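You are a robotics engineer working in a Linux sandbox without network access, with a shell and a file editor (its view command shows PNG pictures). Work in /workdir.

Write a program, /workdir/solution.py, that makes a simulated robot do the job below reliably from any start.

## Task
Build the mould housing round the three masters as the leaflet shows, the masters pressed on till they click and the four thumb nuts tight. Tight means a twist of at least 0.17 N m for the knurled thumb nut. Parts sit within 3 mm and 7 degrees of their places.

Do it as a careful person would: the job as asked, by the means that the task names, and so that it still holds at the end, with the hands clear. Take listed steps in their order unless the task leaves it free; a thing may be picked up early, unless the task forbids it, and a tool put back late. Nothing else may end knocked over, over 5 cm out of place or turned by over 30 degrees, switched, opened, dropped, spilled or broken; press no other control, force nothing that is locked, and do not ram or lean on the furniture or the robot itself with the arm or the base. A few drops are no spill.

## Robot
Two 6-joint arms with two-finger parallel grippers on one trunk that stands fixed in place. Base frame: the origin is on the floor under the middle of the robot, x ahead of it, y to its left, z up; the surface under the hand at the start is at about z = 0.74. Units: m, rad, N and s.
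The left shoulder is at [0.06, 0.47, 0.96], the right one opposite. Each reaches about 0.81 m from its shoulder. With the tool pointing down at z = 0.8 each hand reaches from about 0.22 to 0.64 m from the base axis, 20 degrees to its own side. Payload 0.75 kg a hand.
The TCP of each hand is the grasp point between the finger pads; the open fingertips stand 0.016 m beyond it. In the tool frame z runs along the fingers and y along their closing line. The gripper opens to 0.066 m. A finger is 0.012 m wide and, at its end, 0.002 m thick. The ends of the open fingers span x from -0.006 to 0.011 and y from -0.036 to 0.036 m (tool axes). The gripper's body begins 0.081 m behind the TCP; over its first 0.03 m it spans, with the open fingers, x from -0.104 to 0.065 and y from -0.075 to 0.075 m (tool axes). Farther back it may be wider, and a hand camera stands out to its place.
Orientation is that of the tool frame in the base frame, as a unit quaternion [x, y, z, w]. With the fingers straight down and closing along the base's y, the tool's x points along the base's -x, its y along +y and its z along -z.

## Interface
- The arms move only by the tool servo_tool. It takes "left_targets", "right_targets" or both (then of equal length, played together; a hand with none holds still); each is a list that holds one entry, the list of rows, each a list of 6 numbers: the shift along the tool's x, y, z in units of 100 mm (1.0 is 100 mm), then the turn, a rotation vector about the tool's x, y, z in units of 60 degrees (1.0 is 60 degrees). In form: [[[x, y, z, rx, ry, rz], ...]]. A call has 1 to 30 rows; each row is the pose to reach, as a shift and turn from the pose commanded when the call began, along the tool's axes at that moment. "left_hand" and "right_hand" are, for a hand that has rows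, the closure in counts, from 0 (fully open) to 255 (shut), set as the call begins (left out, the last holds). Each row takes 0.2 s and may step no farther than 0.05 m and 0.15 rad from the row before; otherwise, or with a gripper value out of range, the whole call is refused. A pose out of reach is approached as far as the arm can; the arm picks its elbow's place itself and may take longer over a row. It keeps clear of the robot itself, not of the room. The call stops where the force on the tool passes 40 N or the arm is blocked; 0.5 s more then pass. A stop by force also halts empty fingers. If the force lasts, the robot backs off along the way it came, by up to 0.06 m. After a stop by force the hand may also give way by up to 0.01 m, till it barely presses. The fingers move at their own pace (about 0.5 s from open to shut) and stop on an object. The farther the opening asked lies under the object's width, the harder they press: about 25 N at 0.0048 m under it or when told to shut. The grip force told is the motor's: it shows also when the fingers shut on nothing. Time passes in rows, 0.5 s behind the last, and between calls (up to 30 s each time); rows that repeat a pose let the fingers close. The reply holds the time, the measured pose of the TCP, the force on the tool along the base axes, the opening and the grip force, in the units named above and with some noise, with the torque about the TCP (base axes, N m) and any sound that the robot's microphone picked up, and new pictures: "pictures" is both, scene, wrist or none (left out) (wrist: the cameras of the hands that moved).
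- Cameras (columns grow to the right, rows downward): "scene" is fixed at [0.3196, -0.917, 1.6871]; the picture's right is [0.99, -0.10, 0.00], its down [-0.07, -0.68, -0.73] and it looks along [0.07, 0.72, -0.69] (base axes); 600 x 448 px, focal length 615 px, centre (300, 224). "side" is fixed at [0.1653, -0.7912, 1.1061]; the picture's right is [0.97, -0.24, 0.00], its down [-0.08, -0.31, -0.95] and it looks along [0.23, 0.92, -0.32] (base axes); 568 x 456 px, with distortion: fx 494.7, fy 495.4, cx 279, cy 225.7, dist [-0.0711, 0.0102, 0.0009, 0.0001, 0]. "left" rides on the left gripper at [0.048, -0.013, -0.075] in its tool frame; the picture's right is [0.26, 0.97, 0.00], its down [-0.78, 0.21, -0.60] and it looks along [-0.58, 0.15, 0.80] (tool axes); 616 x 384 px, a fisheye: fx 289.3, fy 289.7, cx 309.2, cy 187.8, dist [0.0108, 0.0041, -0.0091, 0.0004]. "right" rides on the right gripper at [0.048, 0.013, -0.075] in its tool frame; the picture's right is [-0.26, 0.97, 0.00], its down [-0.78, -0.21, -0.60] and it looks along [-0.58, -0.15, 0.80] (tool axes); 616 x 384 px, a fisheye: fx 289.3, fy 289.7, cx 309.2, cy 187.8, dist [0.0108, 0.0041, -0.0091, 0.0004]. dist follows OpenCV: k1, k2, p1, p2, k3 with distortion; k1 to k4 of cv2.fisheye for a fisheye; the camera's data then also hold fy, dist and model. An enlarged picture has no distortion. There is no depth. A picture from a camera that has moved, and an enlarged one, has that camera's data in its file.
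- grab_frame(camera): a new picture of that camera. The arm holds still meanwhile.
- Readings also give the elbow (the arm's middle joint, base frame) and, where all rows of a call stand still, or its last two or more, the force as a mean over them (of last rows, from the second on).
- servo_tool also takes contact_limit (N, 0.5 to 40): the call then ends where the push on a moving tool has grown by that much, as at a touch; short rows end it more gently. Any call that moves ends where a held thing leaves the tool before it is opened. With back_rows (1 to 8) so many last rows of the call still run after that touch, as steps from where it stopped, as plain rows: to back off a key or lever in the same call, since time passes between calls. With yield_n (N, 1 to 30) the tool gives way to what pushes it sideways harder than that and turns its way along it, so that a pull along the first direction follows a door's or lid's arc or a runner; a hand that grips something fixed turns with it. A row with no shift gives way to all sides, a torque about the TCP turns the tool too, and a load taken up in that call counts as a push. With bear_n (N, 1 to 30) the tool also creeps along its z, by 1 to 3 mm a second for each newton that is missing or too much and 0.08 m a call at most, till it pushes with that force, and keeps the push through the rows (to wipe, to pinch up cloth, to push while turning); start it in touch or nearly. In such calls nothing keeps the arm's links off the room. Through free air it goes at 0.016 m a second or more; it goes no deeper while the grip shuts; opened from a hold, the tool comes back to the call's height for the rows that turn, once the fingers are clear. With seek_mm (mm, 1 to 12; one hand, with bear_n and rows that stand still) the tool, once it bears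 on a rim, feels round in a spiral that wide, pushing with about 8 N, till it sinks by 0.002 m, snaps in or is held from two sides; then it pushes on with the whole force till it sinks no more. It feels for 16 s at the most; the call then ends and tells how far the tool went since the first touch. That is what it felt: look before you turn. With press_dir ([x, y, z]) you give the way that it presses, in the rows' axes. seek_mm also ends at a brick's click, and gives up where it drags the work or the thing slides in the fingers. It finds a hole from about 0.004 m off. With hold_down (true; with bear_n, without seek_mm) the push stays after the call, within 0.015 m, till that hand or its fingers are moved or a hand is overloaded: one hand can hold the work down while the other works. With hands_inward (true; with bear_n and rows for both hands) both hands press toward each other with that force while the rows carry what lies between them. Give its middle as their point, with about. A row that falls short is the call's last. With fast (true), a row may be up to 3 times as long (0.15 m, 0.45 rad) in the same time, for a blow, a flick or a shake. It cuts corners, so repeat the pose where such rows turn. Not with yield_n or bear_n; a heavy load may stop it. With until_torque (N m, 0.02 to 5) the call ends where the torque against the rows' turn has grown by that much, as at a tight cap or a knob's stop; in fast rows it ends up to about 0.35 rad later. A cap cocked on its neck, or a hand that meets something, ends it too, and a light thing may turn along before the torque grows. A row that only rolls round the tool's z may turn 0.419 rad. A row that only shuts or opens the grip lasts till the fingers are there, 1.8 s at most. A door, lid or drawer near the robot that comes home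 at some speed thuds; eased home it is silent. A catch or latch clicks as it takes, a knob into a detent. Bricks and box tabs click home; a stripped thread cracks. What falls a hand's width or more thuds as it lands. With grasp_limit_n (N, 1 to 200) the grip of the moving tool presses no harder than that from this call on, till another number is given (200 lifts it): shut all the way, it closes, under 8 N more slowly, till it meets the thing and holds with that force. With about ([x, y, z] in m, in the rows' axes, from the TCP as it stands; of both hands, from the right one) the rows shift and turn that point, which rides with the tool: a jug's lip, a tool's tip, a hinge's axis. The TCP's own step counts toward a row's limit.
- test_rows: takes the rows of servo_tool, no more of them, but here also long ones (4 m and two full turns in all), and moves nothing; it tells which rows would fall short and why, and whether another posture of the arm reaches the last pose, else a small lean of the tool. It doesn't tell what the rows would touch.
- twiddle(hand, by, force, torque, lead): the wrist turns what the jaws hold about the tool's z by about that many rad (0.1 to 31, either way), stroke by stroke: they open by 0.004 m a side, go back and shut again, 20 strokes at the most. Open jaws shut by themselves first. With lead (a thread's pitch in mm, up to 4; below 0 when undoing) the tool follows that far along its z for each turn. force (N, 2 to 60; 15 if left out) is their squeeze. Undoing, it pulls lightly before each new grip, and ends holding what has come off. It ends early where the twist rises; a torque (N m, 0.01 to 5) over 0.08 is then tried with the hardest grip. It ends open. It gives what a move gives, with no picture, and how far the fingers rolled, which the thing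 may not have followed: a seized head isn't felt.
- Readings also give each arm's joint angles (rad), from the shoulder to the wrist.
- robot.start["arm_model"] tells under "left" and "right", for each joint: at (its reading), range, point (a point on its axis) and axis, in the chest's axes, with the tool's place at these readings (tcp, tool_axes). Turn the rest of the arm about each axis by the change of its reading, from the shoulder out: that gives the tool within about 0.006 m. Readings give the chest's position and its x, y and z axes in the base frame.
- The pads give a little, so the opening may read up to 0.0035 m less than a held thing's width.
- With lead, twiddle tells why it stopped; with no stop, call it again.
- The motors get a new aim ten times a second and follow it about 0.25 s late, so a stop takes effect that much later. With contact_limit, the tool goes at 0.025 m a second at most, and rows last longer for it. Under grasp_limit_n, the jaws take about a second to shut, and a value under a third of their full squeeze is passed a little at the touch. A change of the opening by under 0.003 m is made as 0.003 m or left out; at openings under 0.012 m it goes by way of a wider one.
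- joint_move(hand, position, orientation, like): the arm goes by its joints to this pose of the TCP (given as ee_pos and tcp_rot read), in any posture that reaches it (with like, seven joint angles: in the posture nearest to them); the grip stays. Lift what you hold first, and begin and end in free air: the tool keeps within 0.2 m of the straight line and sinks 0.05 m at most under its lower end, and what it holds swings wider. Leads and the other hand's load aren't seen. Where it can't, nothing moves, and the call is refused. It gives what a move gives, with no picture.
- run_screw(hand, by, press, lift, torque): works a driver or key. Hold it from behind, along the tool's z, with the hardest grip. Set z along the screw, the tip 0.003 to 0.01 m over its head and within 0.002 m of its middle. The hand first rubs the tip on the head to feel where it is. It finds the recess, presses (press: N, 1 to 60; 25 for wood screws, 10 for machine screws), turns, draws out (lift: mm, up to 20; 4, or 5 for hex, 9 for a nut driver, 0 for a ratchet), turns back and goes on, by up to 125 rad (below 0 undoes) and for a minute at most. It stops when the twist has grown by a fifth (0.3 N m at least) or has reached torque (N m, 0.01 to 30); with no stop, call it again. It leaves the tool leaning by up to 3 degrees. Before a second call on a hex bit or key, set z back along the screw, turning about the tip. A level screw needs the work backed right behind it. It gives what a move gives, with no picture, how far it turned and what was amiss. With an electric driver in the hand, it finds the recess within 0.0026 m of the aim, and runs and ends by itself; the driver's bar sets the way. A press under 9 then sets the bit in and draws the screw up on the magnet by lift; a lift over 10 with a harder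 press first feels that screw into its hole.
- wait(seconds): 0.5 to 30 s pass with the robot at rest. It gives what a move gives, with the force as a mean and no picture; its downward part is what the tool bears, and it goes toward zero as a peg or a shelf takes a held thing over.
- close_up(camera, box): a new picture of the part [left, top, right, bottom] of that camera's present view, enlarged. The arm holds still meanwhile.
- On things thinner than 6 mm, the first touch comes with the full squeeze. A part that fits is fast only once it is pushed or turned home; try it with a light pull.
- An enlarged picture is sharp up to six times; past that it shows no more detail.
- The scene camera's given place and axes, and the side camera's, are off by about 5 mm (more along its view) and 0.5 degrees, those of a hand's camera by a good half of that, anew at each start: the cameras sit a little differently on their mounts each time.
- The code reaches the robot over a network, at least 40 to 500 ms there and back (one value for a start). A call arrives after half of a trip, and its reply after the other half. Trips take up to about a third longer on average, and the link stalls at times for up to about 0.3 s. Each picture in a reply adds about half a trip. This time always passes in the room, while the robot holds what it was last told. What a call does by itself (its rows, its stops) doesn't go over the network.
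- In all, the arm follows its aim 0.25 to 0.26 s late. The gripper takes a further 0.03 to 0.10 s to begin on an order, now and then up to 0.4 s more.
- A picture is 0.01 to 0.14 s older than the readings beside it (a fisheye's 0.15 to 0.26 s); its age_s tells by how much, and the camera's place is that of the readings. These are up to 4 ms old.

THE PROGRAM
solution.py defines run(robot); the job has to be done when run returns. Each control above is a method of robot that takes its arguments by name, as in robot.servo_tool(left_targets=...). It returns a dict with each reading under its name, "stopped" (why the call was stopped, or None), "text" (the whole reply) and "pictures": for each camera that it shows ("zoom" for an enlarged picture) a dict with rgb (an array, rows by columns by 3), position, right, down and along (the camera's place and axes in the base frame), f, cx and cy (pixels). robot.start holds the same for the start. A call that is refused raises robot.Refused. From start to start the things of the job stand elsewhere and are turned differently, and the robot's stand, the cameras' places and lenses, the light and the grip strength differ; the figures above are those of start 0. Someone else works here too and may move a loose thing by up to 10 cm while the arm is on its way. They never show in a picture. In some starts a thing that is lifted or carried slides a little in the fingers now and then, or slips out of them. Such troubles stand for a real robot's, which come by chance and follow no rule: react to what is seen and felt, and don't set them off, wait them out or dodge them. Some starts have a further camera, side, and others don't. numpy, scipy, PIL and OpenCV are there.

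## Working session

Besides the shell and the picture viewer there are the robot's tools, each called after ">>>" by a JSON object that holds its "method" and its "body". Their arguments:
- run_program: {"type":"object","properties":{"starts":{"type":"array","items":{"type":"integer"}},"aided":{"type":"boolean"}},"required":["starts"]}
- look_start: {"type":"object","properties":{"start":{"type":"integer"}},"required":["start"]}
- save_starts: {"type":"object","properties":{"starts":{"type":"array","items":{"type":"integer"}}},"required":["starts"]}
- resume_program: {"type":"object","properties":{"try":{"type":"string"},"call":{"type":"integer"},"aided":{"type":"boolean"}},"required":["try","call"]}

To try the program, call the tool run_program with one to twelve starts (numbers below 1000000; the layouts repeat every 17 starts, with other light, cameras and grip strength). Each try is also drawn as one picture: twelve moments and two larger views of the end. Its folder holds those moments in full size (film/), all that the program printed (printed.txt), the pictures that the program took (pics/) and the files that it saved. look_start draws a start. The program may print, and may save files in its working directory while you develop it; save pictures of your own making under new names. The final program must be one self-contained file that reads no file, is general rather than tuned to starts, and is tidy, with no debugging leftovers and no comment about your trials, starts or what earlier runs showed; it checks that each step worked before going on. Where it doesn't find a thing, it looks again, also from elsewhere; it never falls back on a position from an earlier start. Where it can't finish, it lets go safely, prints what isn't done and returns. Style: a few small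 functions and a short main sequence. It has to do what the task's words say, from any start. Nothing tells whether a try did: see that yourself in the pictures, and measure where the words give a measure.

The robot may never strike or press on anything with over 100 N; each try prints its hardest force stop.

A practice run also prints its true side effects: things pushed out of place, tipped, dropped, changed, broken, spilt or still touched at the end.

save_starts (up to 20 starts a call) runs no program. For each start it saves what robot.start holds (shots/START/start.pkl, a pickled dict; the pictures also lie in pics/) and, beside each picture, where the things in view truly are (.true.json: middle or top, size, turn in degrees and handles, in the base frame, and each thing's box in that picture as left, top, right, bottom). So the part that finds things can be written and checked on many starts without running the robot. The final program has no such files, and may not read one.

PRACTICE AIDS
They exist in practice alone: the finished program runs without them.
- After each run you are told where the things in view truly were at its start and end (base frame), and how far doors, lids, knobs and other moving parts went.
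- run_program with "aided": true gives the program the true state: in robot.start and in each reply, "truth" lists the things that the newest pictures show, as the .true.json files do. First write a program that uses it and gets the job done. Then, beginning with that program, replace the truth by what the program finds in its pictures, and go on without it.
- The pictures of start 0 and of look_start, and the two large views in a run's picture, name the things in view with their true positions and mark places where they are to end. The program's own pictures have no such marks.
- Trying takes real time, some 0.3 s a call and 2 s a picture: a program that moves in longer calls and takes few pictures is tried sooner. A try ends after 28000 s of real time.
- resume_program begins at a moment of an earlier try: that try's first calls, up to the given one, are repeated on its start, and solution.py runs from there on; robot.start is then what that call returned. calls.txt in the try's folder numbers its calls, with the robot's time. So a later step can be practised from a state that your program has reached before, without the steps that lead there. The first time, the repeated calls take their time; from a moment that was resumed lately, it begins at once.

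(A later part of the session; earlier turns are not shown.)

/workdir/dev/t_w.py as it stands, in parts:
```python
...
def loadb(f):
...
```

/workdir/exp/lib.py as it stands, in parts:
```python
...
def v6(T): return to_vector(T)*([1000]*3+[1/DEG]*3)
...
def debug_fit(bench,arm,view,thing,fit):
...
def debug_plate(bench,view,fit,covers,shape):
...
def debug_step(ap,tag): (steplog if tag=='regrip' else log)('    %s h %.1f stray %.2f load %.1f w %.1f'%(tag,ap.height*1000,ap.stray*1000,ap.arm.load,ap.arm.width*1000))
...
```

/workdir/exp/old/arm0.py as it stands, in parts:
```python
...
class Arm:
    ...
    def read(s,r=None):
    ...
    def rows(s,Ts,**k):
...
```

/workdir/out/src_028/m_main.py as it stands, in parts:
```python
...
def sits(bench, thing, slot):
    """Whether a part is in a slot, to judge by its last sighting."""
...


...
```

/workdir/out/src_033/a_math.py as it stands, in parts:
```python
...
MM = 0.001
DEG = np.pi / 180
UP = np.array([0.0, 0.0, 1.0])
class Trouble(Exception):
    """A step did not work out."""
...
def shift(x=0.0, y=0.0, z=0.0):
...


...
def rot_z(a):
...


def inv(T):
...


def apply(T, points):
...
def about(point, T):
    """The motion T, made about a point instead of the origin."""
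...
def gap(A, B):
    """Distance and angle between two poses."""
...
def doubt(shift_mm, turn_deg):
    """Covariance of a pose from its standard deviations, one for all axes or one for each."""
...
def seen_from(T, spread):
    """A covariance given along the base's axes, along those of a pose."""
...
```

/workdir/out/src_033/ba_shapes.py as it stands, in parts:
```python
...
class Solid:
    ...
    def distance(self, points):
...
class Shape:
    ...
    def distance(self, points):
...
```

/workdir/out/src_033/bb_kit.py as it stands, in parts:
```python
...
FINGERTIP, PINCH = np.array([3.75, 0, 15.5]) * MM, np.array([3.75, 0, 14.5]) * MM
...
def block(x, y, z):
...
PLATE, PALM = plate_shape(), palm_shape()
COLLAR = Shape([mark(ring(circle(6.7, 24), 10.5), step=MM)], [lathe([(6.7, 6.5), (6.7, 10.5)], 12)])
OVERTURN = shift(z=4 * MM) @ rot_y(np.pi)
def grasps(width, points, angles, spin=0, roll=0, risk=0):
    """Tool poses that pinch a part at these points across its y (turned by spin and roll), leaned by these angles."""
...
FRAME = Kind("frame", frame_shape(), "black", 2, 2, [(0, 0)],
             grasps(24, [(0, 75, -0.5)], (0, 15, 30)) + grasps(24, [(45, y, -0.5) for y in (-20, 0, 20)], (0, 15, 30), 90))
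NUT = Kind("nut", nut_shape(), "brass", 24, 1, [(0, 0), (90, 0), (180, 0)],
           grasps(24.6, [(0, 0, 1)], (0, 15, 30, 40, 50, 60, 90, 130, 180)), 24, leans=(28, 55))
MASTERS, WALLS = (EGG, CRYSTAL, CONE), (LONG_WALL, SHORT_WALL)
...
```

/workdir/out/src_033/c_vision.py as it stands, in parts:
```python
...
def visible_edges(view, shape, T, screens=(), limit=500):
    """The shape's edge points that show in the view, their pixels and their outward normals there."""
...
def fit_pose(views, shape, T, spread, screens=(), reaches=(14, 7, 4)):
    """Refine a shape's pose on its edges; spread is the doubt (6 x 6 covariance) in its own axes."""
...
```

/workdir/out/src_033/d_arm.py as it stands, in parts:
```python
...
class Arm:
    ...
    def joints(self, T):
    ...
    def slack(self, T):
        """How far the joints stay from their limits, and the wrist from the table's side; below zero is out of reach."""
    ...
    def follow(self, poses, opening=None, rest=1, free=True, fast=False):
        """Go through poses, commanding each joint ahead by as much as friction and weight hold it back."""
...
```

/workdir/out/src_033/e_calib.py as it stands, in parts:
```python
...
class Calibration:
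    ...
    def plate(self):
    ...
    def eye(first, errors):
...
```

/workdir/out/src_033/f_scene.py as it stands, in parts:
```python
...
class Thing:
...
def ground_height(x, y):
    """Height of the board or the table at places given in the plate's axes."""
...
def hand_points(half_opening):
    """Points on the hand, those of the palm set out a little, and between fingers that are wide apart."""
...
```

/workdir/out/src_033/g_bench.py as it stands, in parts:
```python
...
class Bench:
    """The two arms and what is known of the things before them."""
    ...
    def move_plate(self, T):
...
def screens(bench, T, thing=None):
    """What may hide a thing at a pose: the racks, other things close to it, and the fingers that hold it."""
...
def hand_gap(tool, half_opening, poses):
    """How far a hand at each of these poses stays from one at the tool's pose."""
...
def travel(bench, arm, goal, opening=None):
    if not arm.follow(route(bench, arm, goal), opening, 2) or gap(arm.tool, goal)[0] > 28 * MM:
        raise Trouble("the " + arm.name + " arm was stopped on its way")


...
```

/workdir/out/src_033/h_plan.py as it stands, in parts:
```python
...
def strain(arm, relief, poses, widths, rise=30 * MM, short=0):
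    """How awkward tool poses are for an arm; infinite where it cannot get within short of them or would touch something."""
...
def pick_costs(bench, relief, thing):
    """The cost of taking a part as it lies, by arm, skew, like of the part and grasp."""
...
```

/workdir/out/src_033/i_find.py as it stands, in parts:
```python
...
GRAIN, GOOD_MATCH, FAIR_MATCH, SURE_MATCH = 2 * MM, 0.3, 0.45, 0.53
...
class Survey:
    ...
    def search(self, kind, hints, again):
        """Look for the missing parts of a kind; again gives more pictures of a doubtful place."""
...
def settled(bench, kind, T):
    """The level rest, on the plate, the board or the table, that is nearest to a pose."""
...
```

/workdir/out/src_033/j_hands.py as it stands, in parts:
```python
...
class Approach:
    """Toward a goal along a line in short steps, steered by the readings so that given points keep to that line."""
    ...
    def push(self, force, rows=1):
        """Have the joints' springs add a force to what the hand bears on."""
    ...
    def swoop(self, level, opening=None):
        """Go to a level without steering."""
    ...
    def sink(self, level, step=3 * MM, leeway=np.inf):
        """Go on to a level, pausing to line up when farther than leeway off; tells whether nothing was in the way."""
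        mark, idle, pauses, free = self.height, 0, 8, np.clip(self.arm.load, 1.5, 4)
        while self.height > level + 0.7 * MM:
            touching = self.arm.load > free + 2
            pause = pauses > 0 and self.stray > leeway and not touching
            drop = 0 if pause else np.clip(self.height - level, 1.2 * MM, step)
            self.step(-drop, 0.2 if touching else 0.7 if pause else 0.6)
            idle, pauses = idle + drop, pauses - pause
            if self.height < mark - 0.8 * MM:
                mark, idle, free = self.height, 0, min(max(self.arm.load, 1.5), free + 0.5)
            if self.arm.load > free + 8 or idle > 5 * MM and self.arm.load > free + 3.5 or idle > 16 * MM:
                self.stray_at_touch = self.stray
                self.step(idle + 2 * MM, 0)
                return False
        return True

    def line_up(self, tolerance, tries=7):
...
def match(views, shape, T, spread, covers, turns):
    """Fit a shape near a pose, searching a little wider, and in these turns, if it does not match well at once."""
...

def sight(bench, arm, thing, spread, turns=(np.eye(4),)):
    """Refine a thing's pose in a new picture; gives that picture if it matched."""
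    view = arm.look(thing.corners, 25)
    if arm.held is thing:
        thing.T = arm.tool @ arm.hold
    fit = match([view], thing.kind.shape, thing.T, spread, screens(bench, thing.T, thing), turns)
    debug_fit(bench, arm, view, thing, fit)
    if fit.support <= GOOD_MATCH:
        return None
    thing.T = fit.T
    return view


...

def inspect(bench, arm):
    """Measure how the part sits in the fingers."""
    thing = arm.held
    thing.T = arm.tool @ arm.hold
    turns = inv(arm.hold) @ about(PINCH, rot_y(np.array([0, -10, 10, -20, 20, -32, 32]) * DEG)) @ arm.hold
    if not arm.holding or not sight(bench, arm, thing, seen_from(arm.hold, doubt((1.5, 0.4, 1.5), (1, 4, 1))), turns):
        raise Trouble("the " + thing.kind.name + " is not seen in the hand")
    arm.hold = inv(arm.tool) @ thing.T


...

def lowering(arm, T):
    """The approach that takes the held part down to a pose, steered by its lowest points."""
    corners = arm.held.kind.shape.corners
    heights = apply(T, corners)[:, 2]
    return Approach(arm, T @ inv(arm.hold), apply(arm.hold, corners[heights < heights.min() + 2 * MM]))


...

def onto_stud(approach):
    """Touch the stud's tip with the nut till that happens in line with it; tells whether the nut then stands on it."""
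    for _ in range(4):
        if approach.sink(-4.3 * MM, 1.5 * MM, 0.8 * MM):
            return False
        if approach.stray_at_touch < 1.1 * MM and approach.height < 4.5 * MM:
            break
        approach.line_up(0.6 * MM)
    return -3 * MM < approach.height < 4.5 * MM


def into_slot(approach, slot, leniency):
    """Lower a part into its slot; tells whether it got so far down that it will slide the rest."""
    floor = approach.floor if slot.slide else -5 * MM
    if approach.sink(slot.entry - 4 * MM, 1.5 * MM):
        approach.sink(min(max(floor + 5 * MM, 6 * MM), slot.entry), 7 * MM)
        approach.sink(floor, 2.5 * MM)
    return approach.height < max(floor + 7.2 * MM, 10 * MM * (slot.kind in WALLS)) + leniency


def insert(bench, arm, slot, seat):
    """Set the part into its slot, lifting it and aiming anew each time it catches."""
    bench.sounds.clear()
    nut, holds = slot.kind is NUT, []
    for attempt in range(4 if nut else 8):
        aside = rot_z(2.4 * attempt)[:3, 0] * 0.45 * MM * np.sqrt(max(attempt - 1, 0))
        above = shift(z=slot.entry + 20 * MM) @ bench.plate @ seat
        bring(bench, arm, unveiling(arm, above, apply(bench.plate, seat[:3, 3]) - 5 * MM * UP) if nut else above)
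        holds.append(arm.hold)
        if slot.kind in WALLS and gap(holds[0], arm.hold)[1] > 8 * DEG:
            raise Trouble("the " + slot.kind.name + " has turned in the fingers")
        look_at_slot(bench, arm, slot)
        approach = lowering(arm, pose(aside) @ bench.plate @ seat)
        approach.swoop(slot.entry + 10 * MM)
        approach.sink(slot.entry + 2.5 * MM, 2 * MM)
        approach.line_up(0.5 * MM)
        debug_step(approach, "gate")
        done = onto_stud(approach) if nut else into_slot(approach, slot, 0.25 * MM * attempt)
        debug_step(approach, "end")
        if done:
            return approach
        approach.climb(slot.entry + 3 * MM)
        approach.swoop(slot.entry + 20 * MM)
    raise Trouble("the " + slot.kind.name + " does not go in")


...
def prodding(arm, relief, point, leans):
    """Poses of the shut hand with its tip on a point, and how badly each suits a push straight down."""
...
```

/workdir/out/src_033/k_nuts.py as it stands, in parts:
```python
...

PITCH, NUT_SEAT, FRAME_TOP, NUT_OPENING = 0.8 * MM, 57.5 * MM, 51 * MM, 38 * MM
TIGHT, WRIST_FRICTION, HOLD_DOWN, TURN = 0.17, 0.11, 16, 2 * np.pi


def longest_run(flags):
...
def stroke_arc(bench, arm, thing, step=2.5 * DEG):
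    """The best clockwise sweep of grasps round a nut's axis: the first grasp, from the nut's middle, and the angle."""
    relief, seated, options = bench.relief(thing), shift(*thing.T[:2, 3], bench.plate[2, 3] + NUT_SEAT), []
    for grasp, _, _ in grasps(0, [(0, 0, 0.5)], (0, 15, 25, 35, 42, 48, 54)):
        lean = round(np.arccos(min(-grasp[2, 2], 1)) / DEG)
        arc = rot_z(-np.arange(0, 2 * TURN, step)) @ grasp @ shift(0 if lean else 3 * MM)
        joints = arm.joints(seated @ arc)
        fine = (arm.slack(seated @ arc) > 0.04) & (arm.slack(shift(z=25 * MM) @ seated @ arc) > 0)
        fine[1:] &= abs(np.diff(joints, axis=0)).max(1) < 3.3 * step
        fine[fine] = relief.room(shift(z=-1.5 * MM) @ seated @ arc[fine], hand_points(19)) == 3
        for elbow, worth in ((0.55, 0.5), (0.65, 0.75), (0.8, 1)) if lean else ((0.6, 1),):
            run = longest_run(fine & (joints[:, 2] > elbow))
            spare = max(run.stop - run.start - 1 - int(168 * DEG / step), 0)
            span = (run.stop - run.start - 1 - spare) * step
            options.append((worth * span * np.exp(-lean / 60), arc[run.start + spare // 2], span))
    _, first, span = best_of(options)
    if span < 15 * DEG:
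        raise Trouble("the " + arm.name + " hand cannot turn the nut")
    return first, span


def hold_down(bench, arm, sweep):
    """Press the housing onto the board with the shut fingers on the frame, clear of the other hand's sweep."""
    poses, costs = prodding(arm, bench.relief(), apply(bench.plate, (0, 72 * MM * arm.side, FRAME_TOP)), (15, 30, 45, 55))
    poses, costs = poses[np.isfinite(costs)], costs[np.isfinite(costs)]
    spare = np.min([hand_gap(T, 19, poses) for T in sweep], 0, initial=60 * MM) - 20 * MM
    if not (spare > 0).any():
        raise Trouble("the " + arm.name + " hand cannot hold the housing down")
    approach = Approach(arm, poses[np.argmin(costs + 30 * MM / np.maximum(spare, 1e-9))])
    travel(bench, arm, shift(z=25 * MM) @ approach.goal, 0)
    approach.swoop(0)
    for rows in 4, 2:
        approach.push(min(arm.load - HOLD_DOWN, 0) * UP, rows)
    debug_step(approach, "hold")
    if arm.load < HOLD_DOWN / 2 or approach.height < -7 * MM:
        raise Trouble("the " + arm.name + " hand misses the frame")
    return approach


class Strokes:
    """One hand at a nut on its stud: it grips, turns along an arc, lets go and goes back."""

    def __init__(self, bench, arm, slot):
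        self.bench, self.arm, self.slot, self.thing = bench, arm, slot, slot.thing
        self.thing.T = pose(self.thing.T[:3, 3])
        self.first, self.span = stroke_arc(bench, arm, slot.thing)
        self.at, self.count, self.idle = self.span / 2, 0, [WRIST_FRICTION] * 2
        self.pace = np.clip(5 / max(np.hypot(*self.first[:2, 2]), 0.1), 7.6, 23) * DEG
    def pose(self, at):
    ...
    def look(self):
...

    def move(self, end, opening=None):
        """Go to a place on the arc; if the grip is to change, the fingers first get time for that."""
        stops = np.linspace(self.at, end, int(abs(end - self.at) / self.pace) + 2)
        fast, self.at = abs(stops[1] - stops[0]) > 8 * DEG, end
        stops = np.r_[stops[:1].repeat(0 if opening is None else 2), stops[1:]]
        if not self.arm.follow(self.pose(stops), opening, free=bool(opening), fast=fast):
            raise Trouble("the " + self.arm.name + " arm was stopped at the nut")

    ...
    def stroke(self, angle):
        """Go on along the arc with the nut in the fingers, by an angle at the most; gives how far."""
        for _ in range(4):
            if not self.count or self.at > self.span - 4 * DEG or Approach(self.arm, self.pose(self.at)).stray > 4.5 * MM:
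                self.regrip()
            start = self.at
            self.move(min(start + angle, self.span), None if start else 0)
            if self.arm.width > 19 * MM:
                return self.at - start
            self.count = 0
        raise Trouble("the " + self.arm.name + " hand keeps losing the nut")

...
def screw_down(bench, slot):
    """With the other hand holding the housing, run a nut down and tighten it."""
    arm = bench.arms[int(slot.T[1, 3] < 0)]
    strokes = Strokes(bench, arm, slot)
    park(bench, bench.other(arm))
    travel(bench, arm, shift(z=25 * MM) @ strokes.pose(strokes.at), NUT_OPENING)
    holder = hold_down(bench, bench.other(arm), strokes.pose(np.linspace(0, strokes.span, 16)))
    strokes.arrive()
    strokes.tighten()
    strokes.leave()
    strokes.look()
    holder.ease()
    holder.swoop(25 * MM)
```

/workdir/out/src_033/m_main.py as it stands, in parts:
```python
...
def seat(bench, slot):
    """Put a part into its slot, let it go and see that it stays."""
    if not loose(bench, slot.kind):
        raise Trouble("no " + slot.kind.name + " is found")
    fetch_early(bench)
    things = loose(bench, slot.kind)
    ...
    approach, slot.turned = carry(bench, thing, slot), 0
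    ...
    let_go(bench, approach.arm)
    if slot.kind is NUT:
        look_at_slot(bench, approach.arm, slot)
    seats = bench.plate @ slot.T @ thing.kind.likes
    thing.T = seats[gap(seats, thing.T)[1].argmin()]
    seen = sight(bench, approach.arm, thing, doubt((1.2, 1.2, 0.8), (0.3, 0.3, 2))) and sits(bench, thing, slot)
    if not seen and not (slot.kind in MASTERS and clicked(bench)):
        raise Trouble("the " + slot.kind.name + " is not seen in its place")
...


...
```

```bash
cd /workdir; cat > /tmp/e.py <<'E'
__name__='x'; exec(open('/workdir/dev/t_w.py').read())
def arcs(b,arm,thing,step=2.5*DEG):
    relief, seated = b.relief(thing), shift(*thing.T[:2, 3], b.plate[2, 3] + NUT_SEAT)
    for grasp,_,_ in grasps(0, [(0, 0, 0.5)], (0, 15, 25, 35, 42, 48, 54,60,66)):
        lean = round(np.arccos(min(-grasp[2, 2], 1)) / DEG)
        arc = rot_z(-np.arange(0, 2 * TURN, step)) @ grasp @ shift(0 if lean else 3 * MM)
        j = arm.joints(seated @ arc)
        f1 = (arm.slack(seated @ arc) > 0.04); f2=f1 & (arm.slack(shift(z=25 * MM) @ seated @ arc) > 0)
        f3=f2.copy(); f3[1:] &= abs(np.diff(j, axis=0)).max(1) < 3.3 * step
        room=relief.room(shift(z=-1.5 * MM) @ seated @ arc, hand_points(19))
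        L=lambda f:int(len(f[longest_run(f)])*2.5)
        if L(f1): print('  ',arm.name,lean,'cam','x' if grasp[2,0]>0 else '-x',L(f1),L(f2),L(f3),'room',[L(f3&(room>=k)) for k in(1,2,3)],'elbow',[L(f3&(room>=3)&(j[:,2]>e)) for e in(.45,.5,.55,.65)],'max elbow %.2f'%j[f1,2].max())
for f in('033_start78/state12.pkl','033_start84/state12.pkl','032_start61/state12.pkl'):
    b=loadb(f); print(f,b.board[:3,3],b.plate[:3,3],b.arms[1].errors*([1/DEG]*6+[1000]*3))
    t=Thing(NUT,b.plate@b.slots[12].T); b.things.append(t)
    for arm in b.arms: arcs(b,arm,t)
E
python3 /tmp/e.py
```

```text
033_start78/state12.pkl [0.57 0.08 0.76] [0.57 0.08 0.76] [-0.38 -0.01 -0.03 -1.13  1.53 -0.25  0.02 -1.21 -0.84]
   left 35 cam x 2 2 2 room [2, 2, 2] elbow [0, 0, 0, 0] max elbow 0.43
   left 42 cam x 22 22 22 room [22, 20, 5] elbow [5, 5, 2, 0] max elbow 0.78
   left 42 cam -x 52 52 52 room [27, 17, 2] elbow [2, 0, 0, 0] max elbow 0.73
   left 48 cam x 30 30 30 room [27, 12, 0] elbow [0, 0, 0, 0] max elbow 0.95
   left 48 cam -x 67 67 67 room [27, 12, 0] elbow [0, 0, 0, 0] max elbow 0.91
   left 54 cam x 30 30 30 room [0, 0, 0] elbow [0, 0, 0, 0] max elbow 1.06
   left 54 cam -x 32 32 30 room [0, 0, 0] elbow [0, 0, 0, 0] max elbow 1.03
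   left 60 cam x 27 27 27 room [0, 0, 0] elbow [0, 0, 0, 0] max elbow 1.11
   left 60 cam -x 27 27 27 room [0, 0, 0] elbow [0, 0, 0, 0] max elbow 1.09
   left 66 cam x 35 35 27 room [0, 0, 0] elbow [0, 0, 0, 0] max elbow 1.20
   left 66 cam -x 32 32 27 room [0, 0, 0] elbow [0, 0, 0, 0] max elbow 1.18
   right 42 cam x 17 17 17 room [15, 15, 10] elbow [10, 10, 7, 0] max elbow 0.68
   right 42 cam -x 35 35 35 room [22, 17, 5] elbow [5, 2, 0, 0] max elbow 0.61
   right 48 cam x 25 25 25 room [10, 0, 0] elbow [0, 0, 0, 0] max elbow 0.86
   right 48 cam -x 55 55 55 room [10, 0, 0] elbow [0, 0, 0, 0] max elbow 0.82
   right 54 cam x 25 25 25 room [0, 0, 0] elbow [0, 0, 0, 0] max elbow 0.97
   right 54 cam -x 27 27 25 room [0, 0, 0] elbow [0, 0, 0, 0] max elbow 0.95
   right 60 cam x 22 22 22 room [0, 0, 0] elbow [0, 0, 0, 0] max elbow 1.04
   right 60 cam -x 22 22 22 room [0, 0, 0] elbow [0, 0, 0, 0] max elbow 1.01
   right 66 cam x 25 25 25 room [0, 0, 0] elbow [0, 0, 0, 0] max elbow 1.11
   right 66 cam -x 25 25 25 room [0, 0, 0] elbow [0, 0, 0, 0] max elbow 1.09
033_start84/state12.pkl [0.57 0.09 0.76] [0.57 0.09 0.76] [ 0.12 -0.14  0.3  -0.18 -0.98 -2.95 -0.02  1.78 -0.3 ]
   left 35 cam x 17 17 17 room [17, 17, 17] elbow [17, 15, 12, 2] max elbow 0.66
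   left 35 cam -x 40 40 40 room [40, 40, 40] elbow [35, 30, 20, 0] max elbow 0.59
   left 42 cam x 30 30 30 room [30, 30, 30] elbow [30, 30, 27, 25] max elbow 0.90
   left 42 cam -x 67 67 67 room [67, 67, 67] elbow [67, 65, 60, 52] max elbow 0.86
   left 48 cam x 37 37 35 room [35, 35, 35] elbow [35, 35, 35, 30] max elbow 1.05
   left 48 cam -x 77 77 35 room [35, 35, 35] elbow [35, 35, 35, 32] max elbow 1.01
   left 54 cam x 32 32 32 room [32, 32, 32] elbow [32, 32, 32, 30] max elbow 1.12
   left 54 cam -x 32 32 32 room [32, 32, 32] elbow [32, 32, 32, 30] max elbow 1.09
   left 60 cam x 30 30 30 room [30, 30, 30] elbow [30, 30, 30, 30] max elbow 1.18
   left 60 cam -x 30 30 30 room [27, 25, 22] elbow [22, 22, 22, 22] max elbow 1.16
   left 66 cam x 37 37 32 room [17, 17, 2] elbow [2, 2, 2, 2] max elbow 1.27
   left 66 cam -x 37 37 32 room [2, 0, 0] elbow [0, 0, 0, 0] max elbow 1.25
   right 42 cam x 12 12 12 room [12, 12, 12] elbow [12, 12, 10, 0] max elbow 0.63
   right 42 cam -x 25 25 25 room [25, 25, 25] elbow [25, 20, 2, 0] max elbow 0.55
   right 48 cam x 25 25 25 room [25, 25, 25] elbow [25, 25, 25, 20] max elbow 0.83
   right 48 cam -x 50 50 50 room [50, 50, 50] elbow [50, 50, 47, 37] max elbow 0.78
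   right 54 cam x 30 30 25 room [25, 25, 25] elbow [25, 25, 25, 22] max elbow 0.96
   right 54 cam -x 60 60 22 room [22, 22, 22] elbow [22, 22, 22, 20] max elbow 0.93
   right 60 cam x 22 22 22 room [22, 22, 22] elbow [22, 22, 22, 22] max elbow 1.02
   right 60 cam -x 22 22 22 room [22, 22, 22] elbow [22, 22, 22, 22] max elbow 0.99
   right 66 cam x 25 25 22 room [7, 5, 0] elbow [0, 0, 0, 0] max elbow 1.10
   right 66 cam -x 25 25 25 room [25, 25, 25] elbow [25, 25, 25, 25] max elbow 1.06
032_start61/state12.pkl [0.57 0.08 0.76] [0.57 0.08 0.76] [-0.51  0.09  0.08 -1.01  1.37 -0.07  0.02 -0.97 -0.03]
   left 42 cam x 20 20 20 room [20, 20, 20] elbow [20, 20, 17, 12] max elbow 0.77
   left 42 cam -x 47 47 47 room [47, 47, 47] elbow [47, 45, 42, 27] max elbow 0.71
   left 48 cam x 30 30 30 room [30, 30, 30] elbow [30, 30, 30, 25] max elbow 0.94
   left 48 cam -x 62 62 62 room [62, 62, 62] elbow [62, 62, 62, 52] max elbow 0.90
   left 54 cam x 30 30 27 room [27, 27, 27] elbow [27, 27, 27, 25] max elbow 1.04
   left 54 cam -x 32 32 30 room [30, 30, 30] elbow [30, 30, 30, 27] max elbow 1.02
   left 60 cam x 27 27 27 room [27, 27, 27] elbow [27, 27, 27, 27] max elbow 1.10
   left 60 cam -x 27 27 27 room [25, 22, 20] elbow [20, 20, 20, 17] max elbow 1.08
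   left 66 cam x 35 35 27 room [15, 12, 2] elbow [2, 2, 2, 2] max elbow 1.19
   left 66 cam -x 32 32 30 room [2, 0, 0] elbow [0, 0, 0, 0] max elbow 1.17
   right 42 cam x 15 15 15 room [15, 15, 15] elbow [15, 15, 12, 5] max elbow 0.67
   right 42 cam -x 35 35 35 room [35, 35, 35] elbow [35, 30, 22, 0] max elbow 0.60
   right 48 cam x 25 25 25 room [25, 25, 25] elbow [25, 25, 25, 22] max elbow 0.86
   right 48 cam -x 55 55 55 room [55, 55, 55] elbow [55, 55, 52, 42] max elbow 0.82
   right 54 cam x 25 25 25 room [25, 25, 25] elbow [25, 25, 25, 22] max elbow 0.97
   right 54 cam -x 27 27 25 room [25, 25, 25] elbow [25, 25, 25, 20] max elbow 0.94
   right 60 cam x 22 22 22 room [22, 22, 22] elbow [22, 22, 22, 22] max elbow 1.03
   right 60 cam -x 22 22 22 room [22, 22, 22] elbow [22, 22, 22, 22] max elbow 1.00
   right 66 cam x 25 25 25 room [7, 5, 2] elbow [2, 2, 2, 2] max elbow 1.11
   right 66 cam -x 25 25 25 room [25, 25, 25] elbow [25, 25, 25, 25] max elbow 1.08
```

```bash
cd /workdir; cat > /tmp/f.py <<'E'
import glob,re,numpy as np
def nums(s): return [float(x) for x in re.findall(r'-?\d+\.?\d*',s)]
out=[]
for d in sorted(glob.glob('/workdir/runs/033_start*')):
    L=open(d+'/steps.txt').read().split('\n'); last=1e9; prev=''
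    for k,l in enumerate(L):
        m=re.search(r'turn (\d+) at (\d+) \[(.*?)\] Mv .* F \[(.*)\]',l)
        if m:
            t=int(m.group(1))
            if t<last:
                h=next((nums(x.split('] ')[1]) for x in L[:k][::-1] if ('regrip' in x or ' dz ' in x)),None); x=L[k-1]
                h0=float(re.search(r' h (-?[\d.]+)',x).group(1)); e=nums(m.group(3)); F=nums(m.group(4))
                out.append((e[2]-h0,d[-2:],l.split(']')[0],t,h0,e[:3],F))
            last=t
for o in sorted(out): print('%.1f'%o[0],*o[1:])
E
python3 /tmp/f.py | tail -22; grep -B3 -A3 "heard: pop" runs/03[23]_start*/log.txt | cut -c1-170
```

```text
0.1 77 [1665 167 -0.6 [0.3, 0.4, -0.5] [1.4, -2.4, 0.3]
0.1 76 [1204 167 -0.4 [-1.7, 1.1, -0.3] [9.2, 11.4, 1.5]
0.1 71 [1412 125 1.2 [-0.6, 1.2, 1.3] [-8.3, -10.6, 0.9]
0.2 84 [2361 167 -2.9 [1.3, 2.5, -2.7] [10.5, -7.2, -0.2]
0.2 69 [1255 167 0.4 [-0.1, 0.1, 0.6] [-0.7, 1.4, 0.0]
0.2 72 [1034 167 -1.4 [2.1, 3.2, -1.2] [7.1, -3.0, 0.7]
0.2 74 [1339 167 1.2 [-2.4, 1.4, 1.4] [3.4, 4.1, 0.6]
0.2 77 [1375 167 -0.1 [-1.0, 0.1, 0.1] [7.9, 8.7, 0.6]
0.2 70 [1157 167 2.4 [0.4, 0.8, 2.6] [7.7, -3.7, 1.8]
0.3 84 [1361 38 -1.4 [-0.5, -1.0, -1.1] [-8.5, -10.0, 2.0]
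0.4 77 [1100 107 -0.7 [-0.7, 0.8, -0.3] [-7.4, -12.2, 1.4]
0.4 72 [1151 130 1.8 [-1.8, 2.1, 2.2] [-7.0, -11.6, 0.6]
0.4 76 [1086 167 -1.1 [-0.2, -0.4, -0.7] [5.6, -4.6, -0.4]
0.5 82 [1344 122 1.6 [-0.7, 1.1, 2.1] [-4.4, -10.0, 0.5]
0.6 69 [998 167 -2.6 [0.9, 1.2, -2.0] [13.1, -10.0, -0.6]
0.7 72 [903 92 -0.2 [-1.3, 1.3, 0.5] [-6.1, -9.9, 2.0]
0.7 75 [909 112 -0.2 [-0.7, 0.8, 0.5] [-8.5, -12.5, 0.2]
0.7 76 [1412 167 -0.2 [0.4, 0.6, 0.5] [-0.3, 0.4, 0.2]
0.8 84 [1768 88 2.2 [0.5, 0.5, 3.0] [-7.0, -11.5, 2.9]
0.9 70 [926 40 -0.1 [0.2, -0.5, 0.8] [-8.9, -13.4, 2.3]
1.7 82 [1088 167 -1.4 [1.9, 1.2, 0.3] [10.4, -5.8, 0.9]
1.8 74 [1223 167 -1.2 [0.7, 0.7, 0.6] [3.1, -2.3, -0.9]
runs/032_start61/log.txt-[152 276]     press h -3.8 stray 1.83 load 19.2 w 23.6
runs/032_start61/log.txt-[153 277]     heard: snap
runs/032_start61/log.txt-[153 277]     press h -3.9 stray 1.94 load 23.8 w 23.6
runs/032_start61/log.txt:[154 279]     heard: pop
runs/032_start61/log.txt-[161 287]    9 egg  fit [ -0.7  39.9  15.7   0.1 135. ] sup 0.52 65 change [ 0.   0.4 -1.8  0.  -0.1  0. ]
runs/032_start61/log.txt-[164 294]    10 egg  fit [  1.4  39.6  15.5   0.3 135. ] sup 0.64 81 change [-1.6 -1.2 -0.2 -0.2  0.3  0. ]
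runs/032_start61/log.txt-[179 312]     press h 3.1 stray 1.63 load 6.8 w 0.0
```

```bash
cd /workdir; cat > /tmp/g.py <<'E'
__name__='x'; exec(open('/workdir/dev/t_w.py').read())
def cmap(P,d=(0,0)):
    b=Bench(R); b.blind=False; b.board=shift(*P,.763); b.plate=shift(*np.array(d)*MM)@b.board
    b.things=[Thing(s.kind,b.plate@s.T) for s in b.slots[:12]]
    for t,s in zip(b.things,b.slots): t.slot=s
    rel_=b.relief(); rows=[]
    for x in range(170,-121,-15):
        row=''
        for y in range(195,-196,-15):
            if abs(x-d[0])<67.5+12 and abs(y-d[1])<97.5+12:
                if abs(x-d[0])<31 and abs(y-d[1])<61 and abs(x-d[0])>20: z=0
                else: row+=' '; continue
            else: z=ground_height(x*MM,y*MM)
            t=Thing(NUT,b.board@shift(x*MM,y*MM,z+6.5*MM)); c=pick_costs(b,rel_,t).min()
            row+='#' if c==np.inf else '.' if c<5 else 'o'
        rows.append('%4d %s'%(x,row))
    return rows
maps=[cmap((.47,.04)),cmap((.52,.04)),cmap((.57,.09)),cmap((.57,.09),(-45,0))]
for r in zip(*maps): print(' | '.join(r))
E
time python3 /tmp/g.py; grep -n "NUT = " -A4 src/bb_kit.py; sed -n '/^class Kind/,/^EGG/p' src/bb_kit.py
```

```text
 170 ########################### |  170 ########################### |  170 ########################### |  170 ###########################
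 155 ......###############o..... |  155 ......#################oo.. |  155 .....###################### |  155 .......oo##################
 140 .........#########......... |  140 ........#############...... |  140 .......#################### |  140 .........##################
 125 .........############...... |  125 ......##################o.. |  125 .....o##################### |  125 ......#####################
 110 ...........o#####o......... |  110 .........o#########........ |  110 ........###############...o |  110 ..........#############...o
  95 ..........o#######o........ |   95 ........###########o....... |   95 .......o##############....o |   95 ...........o##########....o
  80 ........############....... |   80 .......##############...... |   80 ......###############..##.. |   80 ...........##########..##..
  65 ......               ...... |   65 ......               ...... |   65 ......               ..#o.. |   65 .........o##########...#o..
  50 ......               ...... |   50 ......               ...... |   50 ......               ...... |   50 ........o###########.......
  35 ......               ...... |   35 ......               ...... |   35 ......               ...... |   35 .......##############......
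  20 ......               ...... |   20 ......               ...... |   20 ......               ...... |   20 ......               ......
   5 ......               ...... |    5 ......               ...... |    5 ......               ...... |    5 ......               ......
 -10 ......               ...... |  -10 ......               ...... |  -10 ......               ...... |  -10 ......               ......
 -25 ......   #########   ...... |  -25 ......   #########   ...... |  -25 ......   #########   ...... |  -25 ......               ......
 -40 ......               ...... |  -40 ......               ...... |  -40 ......               ...... |  -40 ......               ......
 -55 ......               ...... |  -55 ......               ...... |  -55 ......               ...... |  -55 ......               ......
 -70 ......               ...... |  -70 ......               ...... |  -70 ......               ...... |  -70 ......   #########   ......
 -85 ........................... |  -85 ........................... |  -85 ........................... |  -85 ......               ......
-100 ........................... | -100 ........................... | -100 ........................... | -100 ......               ......
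-115 ........................... | -115 ........................... | -115 ........................... | -115 ......               ......
143:NUT = Kind("nut", nut_shape(), "brass", 24, 1, [(0, 0), (90, 0), (180, 0)],
144-           grasps(24.6, [(0, 0, 1)], (0, 15, 30, 40, 50, 60, 90, 130, 180)), 24, leans=(28, 55))
145-MASTERS, WALLS = (EGG, CRYSTAL, CONE), (LONG_WALL, SHORT_WALL)
146-KIT = {FRAME: 1, LONG_WALL: 2, SHORT_WALL: 2, EGG: 1, CRYSTAL: 1, CONE: 1, NUT: 4, POST: 4}
class Kind:
    """A kind of part: its shape about its middle, the turns that leave it the same, how it lies and how it is held."""

    def __init__(self, name, shape, tone, spins, flips, rests, holds, topple=0, leans=()):
        self.name, self.shape, self.tone, self.round = name, shape, tone, spins == 24
        self.spins, self.flips, self.stances, self.topple = spins, flips, rests, topple
        self.likes = (rot_z(np.arange(spins) * 2 * np.pi / spins) @ rot_y(np.arange(flips) * np.pi)[:, None]).reshape(-1, 4, 4)
        self.rests = [self.grounded(rot_y(tilt * DEG) @ rot_z(spin * DEG)) for tilt, spin in rests]
        self.grasps, self.widths, self.risks = map(np.array, zip(*holds))
        self.lies = [rot_z(np.arange(0, 360 // (flips if tilt % 180 else spins), 15) * DEG) @ rot_y(tilt * DEG) @ rot_z(spin * DEG)
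                     for tilt, spin in rests + [(lean, 0) for lean in leans]]
        self.half = np.abs(shape.corners).max(0)

    def grounded(self, T):
        return shift(z=-apply(T, self.shape.corners)[:, 2].min()) @ T


def wall_kind(name, half_length, places):
    holds = grasps(4, [(0, y, 12) for y in places], (0, 15, 30, 38, 46, 54, 61, 68), 90)
    by_edges = grasps(44, [(0, y, 0) for y in (0, half_length - 12)], (65, 78, 90, 102, 115), roll=90)
    holds += [(T @ shift(z=-1.5 * MM), width, 2) for T, width, _ in by_edges]
    return Kind(name, wall_shape(half_length), "blue", 2, 2, [(0, 0), (90, 0)], holds)


ANGLES = (0, 15, 30, 45, 60, 75, 90, 105, 120, 140)
EGG_PROFILE = [(12.2, -17), (12.2, -7), (12.94, -5), (12.94, -1), (12.5, 3), (11.1, 7), (9.84, 10), (7.8, 13),
real	1m9.557s
user	1m6.494s
sys	0m3.353s
```

```bash
cd /workdir; cat > /tmp/ed1.py <<'E'
import sys; sys.path.insert(0,'dev'); from ed import *
G,J,K,M='src/g_bench.py','src/j_hands.py','src/k_nuts.py','src/m_main.py'
sub(G,'''gap(arm.tool, goal)[0] > 28 * MM:
        raise''','''gap(arm.tool, goal)[0] > 28 * MM:
        arm.aim, arm.adrift = arm.read, True
        raise''')
cut(J,'def sight(bench','def inspect(','''def right_way_up(view, T, covers):
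    """A nut's pose, turned over if it is the other side that shows; the rim of the collar tells them apart."""
    plain = T if T[:3, 2] @ (view.T - T)[:3, 3] > 0 else T @ OVERTURN
    top, bottom = (fit_pose([view], NUT.shape, U, doubt(0.7, 1), covers, (7, 4)) for U in (plain, plain @ OVERTURN))
    rim = fit_pose([view], COLLAR, bottom.T @ OVERTURN, doubt(0.4, 0.1), covers, (7, 4))
    shown = bottom.T if bottom.support + rim.support > top.support + 0.24 else top.T
    return T if shown[:3, 2] @ T[:3, 2] > 0 else shown


def sight(bench, arm, thing, spread, turns=(np.eye(4),), least=GOOD_MATCH):
    """Refine a thing's pose in a new picture; tells whether it matched."""
    view = arm.look(thing.corners, 25)
    if arm.held is thing:
        thing.T = arm.tool @ arm.hold
    covers = screens(bench, thing.T, thing)
    fit = match([view], thing.kind.shape, thing.T, spread, covers, turns)
    if thing.kind is NUT and thing.slot is None:
        fit.T = right_way_up(view, fit.T, covers)
    debug_fit(bench, arm, view, thing, fit)
    if fit.support > least:
        thing.T = fit.T
    return fit.support > least


def sight_lying(bench, arm, thing):
    """Refine the pose of a thing that lies somewhere."""
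    rise, tilt = gap(settled(bench, thing.kind, thing.T), thing.T)
    level, axis = rise < 7 * MM and tilt < 2 * DEG, thing.T[:3, 2]
    turns = inv(thing.T) @ about(thing.T[:3, 3], rot_z(np.array([0, -15, 15, -30, 30]) * DEG)) @ thing.T
    spread = doubt((3, 3, 0.75), (1.5, 1.5, 5)) if level else doubt((3, 3, 2.5), 5)
    if not sight(bench, arm, thing, seen_from(thing.T, spread), turns):
        raise Trouble("the " + thing.kind.name + " is not where it was")
    if level and thing.T[:3, 2] @ axis < 0:
        thing.T = settled(bench, thing.kind, thing.T)


def track_plate(bench, views, spread=2 * MM, turns=(np.eye(4),)):
    """Measure anew where the plate stands, as it can slide: by the frame once that is on, and then by itself."""
    fits, leeway = [], np.inf
    for frame in [thing for thing in bench.things if thing.kind is FRAME and thing.slot] + [None]:
        shape, T = (FRAME.shape, frame.T) if frame else (PLATE, bench.plate)
        covers = [(thing.kind.shape, thing.T) for thing in bench.things if thing is not frame]
        fits.append(match(views, shape, T, doubt((spread / MM,) * 2 + (0.02,), (0.005, 0.005, spread / 3 / MM)), covers, turns))
        debug_plate(bench, views[-1], fits[-1], covers, shape)
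        if fits[-1].support > FAIR_MATCH and fits[-1].count > 30 and gap(fits[-1].T, T)[0] < leeway:
            bench.move_plate(fits[-1].T @ inv(T) @ bench.plate)
            spread, turns, leeway = 1.2 * MM, (), 2.4 * MM
    if max(fit.support for fit in fits) < GOOD_MATCH and fits[0].count > 40:
        raise Trouble("the base plate is not where it was")


def look_at_slot(bench, arm, slot):
    """Track the plate by what shows of it round a slot, and by a wide picture too if that is little."""
    size = np.maximum(slot.kind.half[:2].max(), 35 * MM) / MM
    views = [arm.look(apply(bench.plate, slot.T[:3, 3]) + block((-size, size), (-size, size), (-35, 0)))]
    if len(visible_edges(views[0], PLATE, bench.plate, [(thing.kind.shape, thing.T) for thing in bench.things])[0]) < 70:
        views.append(arm.look())
    track_plate(bench, views)


''')
sub(J,'''def lowering(arm, T):
    """The approach that takes the held part down to a pose, steered by its lowest points."""
    corners = arm.held.kind.shape.corners
    heights = apply(T, corners)[:, 2]
    return Approach(arm, T @ inv(arm.hold), apply(''','''def lowering(bench, arm, T, short=0):
    """The approach that takes the held part down to a pose, steered by its lowest points."""
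    goal, corners = T @ inv(arm.hold), arm.held.kind.shape.corners
    if gap(arm.tool, goal)[1] > 7 * DEG and strain(arm, bench.relief(), goal[None], arm.width - 3 * MM, short=short)[0] == np.inf:
        raise Trouble("the " + arm.held.kind.name + " has turned in the fingers")
    heights = apply(T, corners)[:, 2]
    return Approach(arm, goal, apply(''')
sub(J,'lowering(arm, T)\n    approach.swoop(7','lowering(bench, arm, T)\n    approach.swoop(7')
sub(J,'lowering(arm, pose(aside) @ bench.plate @ seat)','lowering(bench, arm, pose(aside) @ bench.plate @ seat, slot.slide)')
sub(J,'max(floor + 7.2 * MM, 10 * MM * (slot.kind in WALLS)) + leniency','max(floor + 7.2 * MM, 4.5 * MM * (slot.kind in WALLS)) + leniency')
sub(J,'''                mark, idle, free = self.height, 0, min(max(self.arm.load, 1.5), free + 0.5)
''','''                mark, idle, free = self.height, 0, min(max(self.arm.load, 1.5), free + 0.5)
                stray = self.stray
''')
sub(J,'''        mark, idle, pauses, free = self.height, 0, 8, np.clip(self.arm.load, 1.5, 4)
''','''        mark, stray, idle, pauses, free = self.height, self.stray, 0, 8, np.clip(self.arm.load, 1.5, 4)
''')
sub(J,'self.stray_at_touch = self.stray\n','self.stray_at_touch = min(stray, self.stray)\n')
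cut(J,'def onto_stud','def into_slot','''def onto_stud(approach):
    """Touch the stud's tip with the nut till that happens in line with it; tells whether the nut then stands on it."""
    for attempt in range(4):
        approach.line_up(0.6 * MM, 7 * bool(attempt))
        if approach.sink(-4.3 * MM, 1.5 * MM, 0.8 * MM):
            break
        if approach.stray_at_touch < (1.1 + 0.2 * attempt) * MM and approach.height < 4.5 * MM:
            return approach.height > -3 * MM
    return False


''')
sub(M,'''    if slot.kind is NUT:
        look_at_slot(bench, approach.arm, slot)
''','''    look_at_slot(bench, approach.arm, slot)
''')
sub(M,'''    seen = sight(bench, approach.arm, thing, doubt((1.2, 1.2, 0.8), (0.3, 0.3, 2))) and sits(bench, thing, slot)
''','''    least = GOOD_MATCH + 0.07 * (slot.kind in WALLS)
    seen = sight(bench, approach.arm, thing, doubt((1.2, 1.2, 0.8), (0.3, 0.3, 2)), least=least) and sits(bench, thing, slot)
''')
sub(K,'''PITCH, NUT_SEAT, FRAME_TOP, NUT_OPENING = 0.8 * MM, 57.5 * MM, 51 * MM, 38 * MM
TIGHT, WRIST_FRICTION, HOLD_DOWN, TURN = 0.17, 0.11, 16, 2 * np.pi
''','''PITCH, NUT_OPENING, TURN = 0.8 * MM, 38 * MM, 2 * np.pi
TIGHT, WRIST_FRICTION, HOLD_DOWN = 0.17, 0.11, 16
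ON_FRAME, ON_RIM = [(0, 72, 54)], [(-12, 86, 3), (12, 86, 3), (-56, 20, 3), (-56, 42, 3)]


def the_frame(bench):
    return next(thing for thing in bench.things if thing.kind is FRAME)
''')
sub(K,'''    relief, seated, options = bench.relief(thing), shift(*thing.T[:2, 3], bench.plate[2, 3] + NUT_SEAT), []
''','''    relief, options = bench.relief(thing), []
    seated = shift(*thing.T[:2, 3], the_frame(bench).T[2, 3] + FRAME.half[2] + NUT.half[2])
''')
cut(K,'def hold_down','class Strokes','''def holding_poses(bench, arm):
    """Where the shut hand may press, and at what cost: on the plate's rim, or on the frame once a nut clamps that."""
    frame, clamped = the_frame(bench), any(slot.done for slot in bench.slots if slot.kind is NUT)
    points = apply(bench.plate, np.multiply(ON_FRAME if clamped else ON_RIM, (MM, MM * arm.side, MM)))
    relief, hand = bench.relief() if clamped else bench.relief(frame), hand_points(0)
    poses, costs = map(np.concatenate, zip(*(prodding(arm, relief, point, (15, 30, 45, 55)) for point in points)))
    poses, costs = poses[np.isfinite(costs)], costs[np.isfinite(costs)]
    clearance = FRAME.shape.distance(apply(inv(frame.T) @ poses, hand[hand[:, 2] < -10 * MM])).min(1)
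    clear = clearance > 4 * MM
    return poses[clear], (costs + 15 * MM / clearance)[clear]


def hold_down(bench, arm, sweep):
    """Press the housing onto the board with the shut fingers, clear of the other hand's sweep."""
    poses, costs = holding_poses(bench, arm)
    spare = np.min([hand_gap(T, 19, poses) for T in sweep], 0, initial=60 * MM) - 20 * MM
    if not (spare > 0).any():
        raise Trouble("the " + arm.name + " hand cannot hold the housing down")
    goal = poses[np.argmin(costs + 30 * MM / np.maximum(spare, 1e-9))]
    approach = Approach(arm, goal, axis=-goal[:3, 2])
    travel(bench, arm, goal @ shift(z=-40 * MM), 0)
    approach.swoop(10 * MM)
    approach.line_up(2 * MM, 3)
    approach.swoop(0)
    for rows in 4, 2:
        approach.push(min(arm.load - HOLD_DOWN, 0) * UP, rows)
    debug_step(approach, "hold %s" % v6(inv(bench.plate) @ arm.tool @ pose(FINGERTIP))[:3])
    if arm.load < HOLD_DOWN / 2 or apply(inv(bench.plate), apply(arm.tool, FINGERTIP) - apply(goal, FINGERTIP) + bench.plate[:3, 3])[2] < -8 * MM:
        raise Trouble("the " + arm.name + " hand misses the housing")
    return approach


''')
sub(K,'''apply(inv(bench.plate), apply(arm.tool, FINGERTIP) - apply(goal, FINGERTIP) + bench.plate[:3, 3])[2] < -8 * MM''','''apply(goal - arm.tool, FINGERTIP)[2] > 9 * MM''')
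sub(K,'holder.swoop(25 * MM)','holder.swoop(40 * MM)')
sub(K,'''    def move(self, end, opening=None):
        """Go to a place on the arc; if the grip is to change, the fingers first get time for that."""''','''    def move(self, end, opening=None, press=0.0):
        """Go to a place on the arc, aiming lower by press; if the grip is to change, the fingers first get time for that."""''')
sub(K,'''        if not self.arm.follow(self.pose(stops), opening''','''        poses = shift(z=-press * np.minimum(np.arange(len(stops)) / 3, 1)) @ self.pose(stops)
        if not self.arm.follow(poses, opening''')
sub(K,'''None if start else 0)''','''None if start else 0, 2 * MM * (self.slot.turned < 0.8 * TURN))''')
E
python3 /tmp/ed1.py && ./mk.sh "MAXTROUBLE=12"; cat dev/sv.py | head -20; cat dev/t_fake.py | head -60
```

```text
built
import sys; sys.path.insert(0,'/workdir/dev')
from common import *
import glob,os
g=load_src(*sorted(os.path.relpath(f,'/workdir') for f in glob.glob('/workdir/src/[a-p]*.py')))
globals().update({k:v for k,v in g.items() if not k.startswith('__')})
STARTS=[0,1,2,3,4,6,7,8,9,10,15,16]
def mkview(d):
    v=View.__new__(View); v.__dict__.update(d); v.slopes={}; v.screens=[(finger_shape(round(d.get('width',.066)/2/MM)),d['tool'])]; return v
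def load(s):
    D=pickle.load(open('/workdir/runs/024_start%d/survey.pkl'%s,'rb')); return [mkview(d) for d in D['views']],D['board'],D['truth'],D
KN={'egg':EGG,'cone':CONE,'crystal':CRYSTAL,'post':POST,'long':LONG_WALL,'short':SHORT_WALL,'frame':FRAME,'nut':NUT}
def truths(T,B):
    fr=[t for t in T if 'frame' in t['name']][0]['centre']; P=np.array([fr[0]-.04,fr[1]-.23,.763]); out=[]
    for t in T:
        k=[v for n,v in KN.items() if n in t['name']]
        if not k: continue
        p=np.array(t['centre'])-P
        if not any(o[0] is k[0] and np.linalg.norm(o[1]-p)<.005 for o in out): out.append((k[0],p,t['yaw'],t['tilt']))
    return out
"""kinematic fake robot: catches Python errors and estimates sim time"""
__name__='x'
exec(open('/workdir/dev/sv.py').read())
import time
L=pickle.load(open('/workdir/out/layouts.pkl','rb')); K={k.name:k for k in KIT}
class Fake:
    class Refused(Exception): pass
    def __init__(s):
        s.start=pickle.load(open('/workdir/shots/5/start.pkl','rb')); s.r={k:v for k,v in s.start.items() if k!='pictures'}; s.r['text']=''; s.r['stopped']=None; s.t=0; s.n=0; s.grip={}
        s.T={n:pose(s.r[n+'_ee_pos'],Rotation.from_quat(s.r[n+'_tcp_rot']).as_matrix()) for n in('left','right')}
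    def out(s):
        for n in s.T:
            T=s.T[n]; a=s.b.arms[n=='right']; q=backward(a.shoulder,T); reach=np.hypot(*(T[:3,3]-HAND*T[:3,2]-a.shoulder)[:2]); T=forward(a.shoulder,q-(WEIGHT[0]+reach*WEIGHT[1]))
            s.r[n+'_force']=[0,0,0]
            if s.r[n+'_width']<.001 and s.pressing:
                lo=s.b.plate[2,3]+FRAME_TOP+.004-apply(T,FINGERTIP)[2]
                if lo>0: T=shift(z=lo)@T; s.r[n+'_force']=[0,0,22]
            s.r[n+'_ee_pos']=T[:3,3]; s.r[n+'_tcp_rot']=Rotation.from_matrix(T[:3,:3]).as_quat(); s.r[n+'_moment']=[0,0,.11+np.clip((s.slot.turned/DEG-2150)*.002,0,.3)+np.random.randn()*.02]
        s.n+=1; s.r['text']='heard: snap'; return dict(s.r)
    def servo_tool(s,fast=False,**kw):
        for n in s.T:
            if n+'_targets' in kw:
                rows=np.array(kw[n+'_targets'][0])*np.repeat([.1,np.pi/3],3); P=np.r_[[np.eye(4)],from_vector(rows)]; d,a=gap(P[:-1],P[1:])
                assert len(rows)<=30 and d.max()<.05*(1+2*fast) and a.max()<.15*(1+2*fast),(d,a); assert (np.linalg.norm(np.diff(rows[:,3:],axis=0),axis=1)<1).all(),'wrap'
                s.T[n]=s.T[n]@P[-1]; s.t+=.2*len(rows)+.8
            if n+'_hand' in kw: s.r[n+'_width']=max(.066*(1-kw[n+'_hand']/255),s.grip.get(n,0))
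        return s.out()
    def joint_move(s,hand,position,orientation,like): s.T[hand]=pose(position,Rotation.from_quat(orientation).as_matrix()); return s.out()
for name in 'fit step plate turn wrench stock plan move trouble'.split(): g['debug_'+name]=lambda *a:0
_pick,_close,_hd,_lg,_tight=pick,close_on,hold_down,let_go,Strokes.tighten
def close_on(arm,thing,like,number): arm.robot.grip[arm.name]=thing.kind.widths[number]-.0015; _close(arm,thing,like,number); arm.robot.grip[arm.name]=0
def hold_down(b,arm,sweep): b.robot.pressing=True; return _hd(b,arm,sweep)
def tighten(s):
    r=s.arm.robot; r.grip[s.arm.name]=.0221; t=r.t; _tight(s); r.grip[s.arm.name]=0; r.pressing=False; print('   nut',s.arm.name,'span %.0f pace %.0f turned %.0f time %.0f'%(s.span/DEG,s.pace/DEG,s.slot.turned/DEG,r.t-t))
Strokes.tighten=tighten
_unv=unveiling
def unveiling(arm,T,p): U=_unv(arm,T,p); print('   unveil %.0f'%(gap(T,U)[0]*1000),end=''); return U
_sink=Approach.sink
Approach.sink=lambda s,level,*a:_sink(s,max(level,0),*a) and level!=-4.3*MM
g.update(fit_pose=lambda *a,**k:Fit(0,0),sight=lambda *a,**k:True,look_at_slot=lambda *a:0,close_on=close_on,hold_down=hold_down,unveiling=unveiling)
for s in map(int,sys.argv[1:]):
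    r=Fake(); b=r.b=Bench(r); r.pressing=False; B=pose(np.round((L[s][0][:3,3]-(.47,.04,.763))/.05)*.05+(.47,.04,.763)); b.board=b.plate=B; b.blind=False; b.things=[Thing(K[n],B@inv(L[s][0])@T) for n,T in L[s][1]]
    if s==1: t=[t for t in b.things if t.kind is SHORT_WALL][0]; t.T=b.board@shift(-.12,-.05,-.01)@rot_y(np.pi/2)
    r.slot=b.slots[0]; b.things,keep=[],b.things; free_hands(b); b.things=keep
    for k,slot in enumerate(b.slots):
        r.slot=slot
        try: fill(b,slot)
        except Trouble as e: print(s,k,'TROUBLE',e); raise
        if k in(11,15): print(s,'slot',k,'calls',r.n,'time %.0f'%r.t,flush=True)
    free_hands(b)
```

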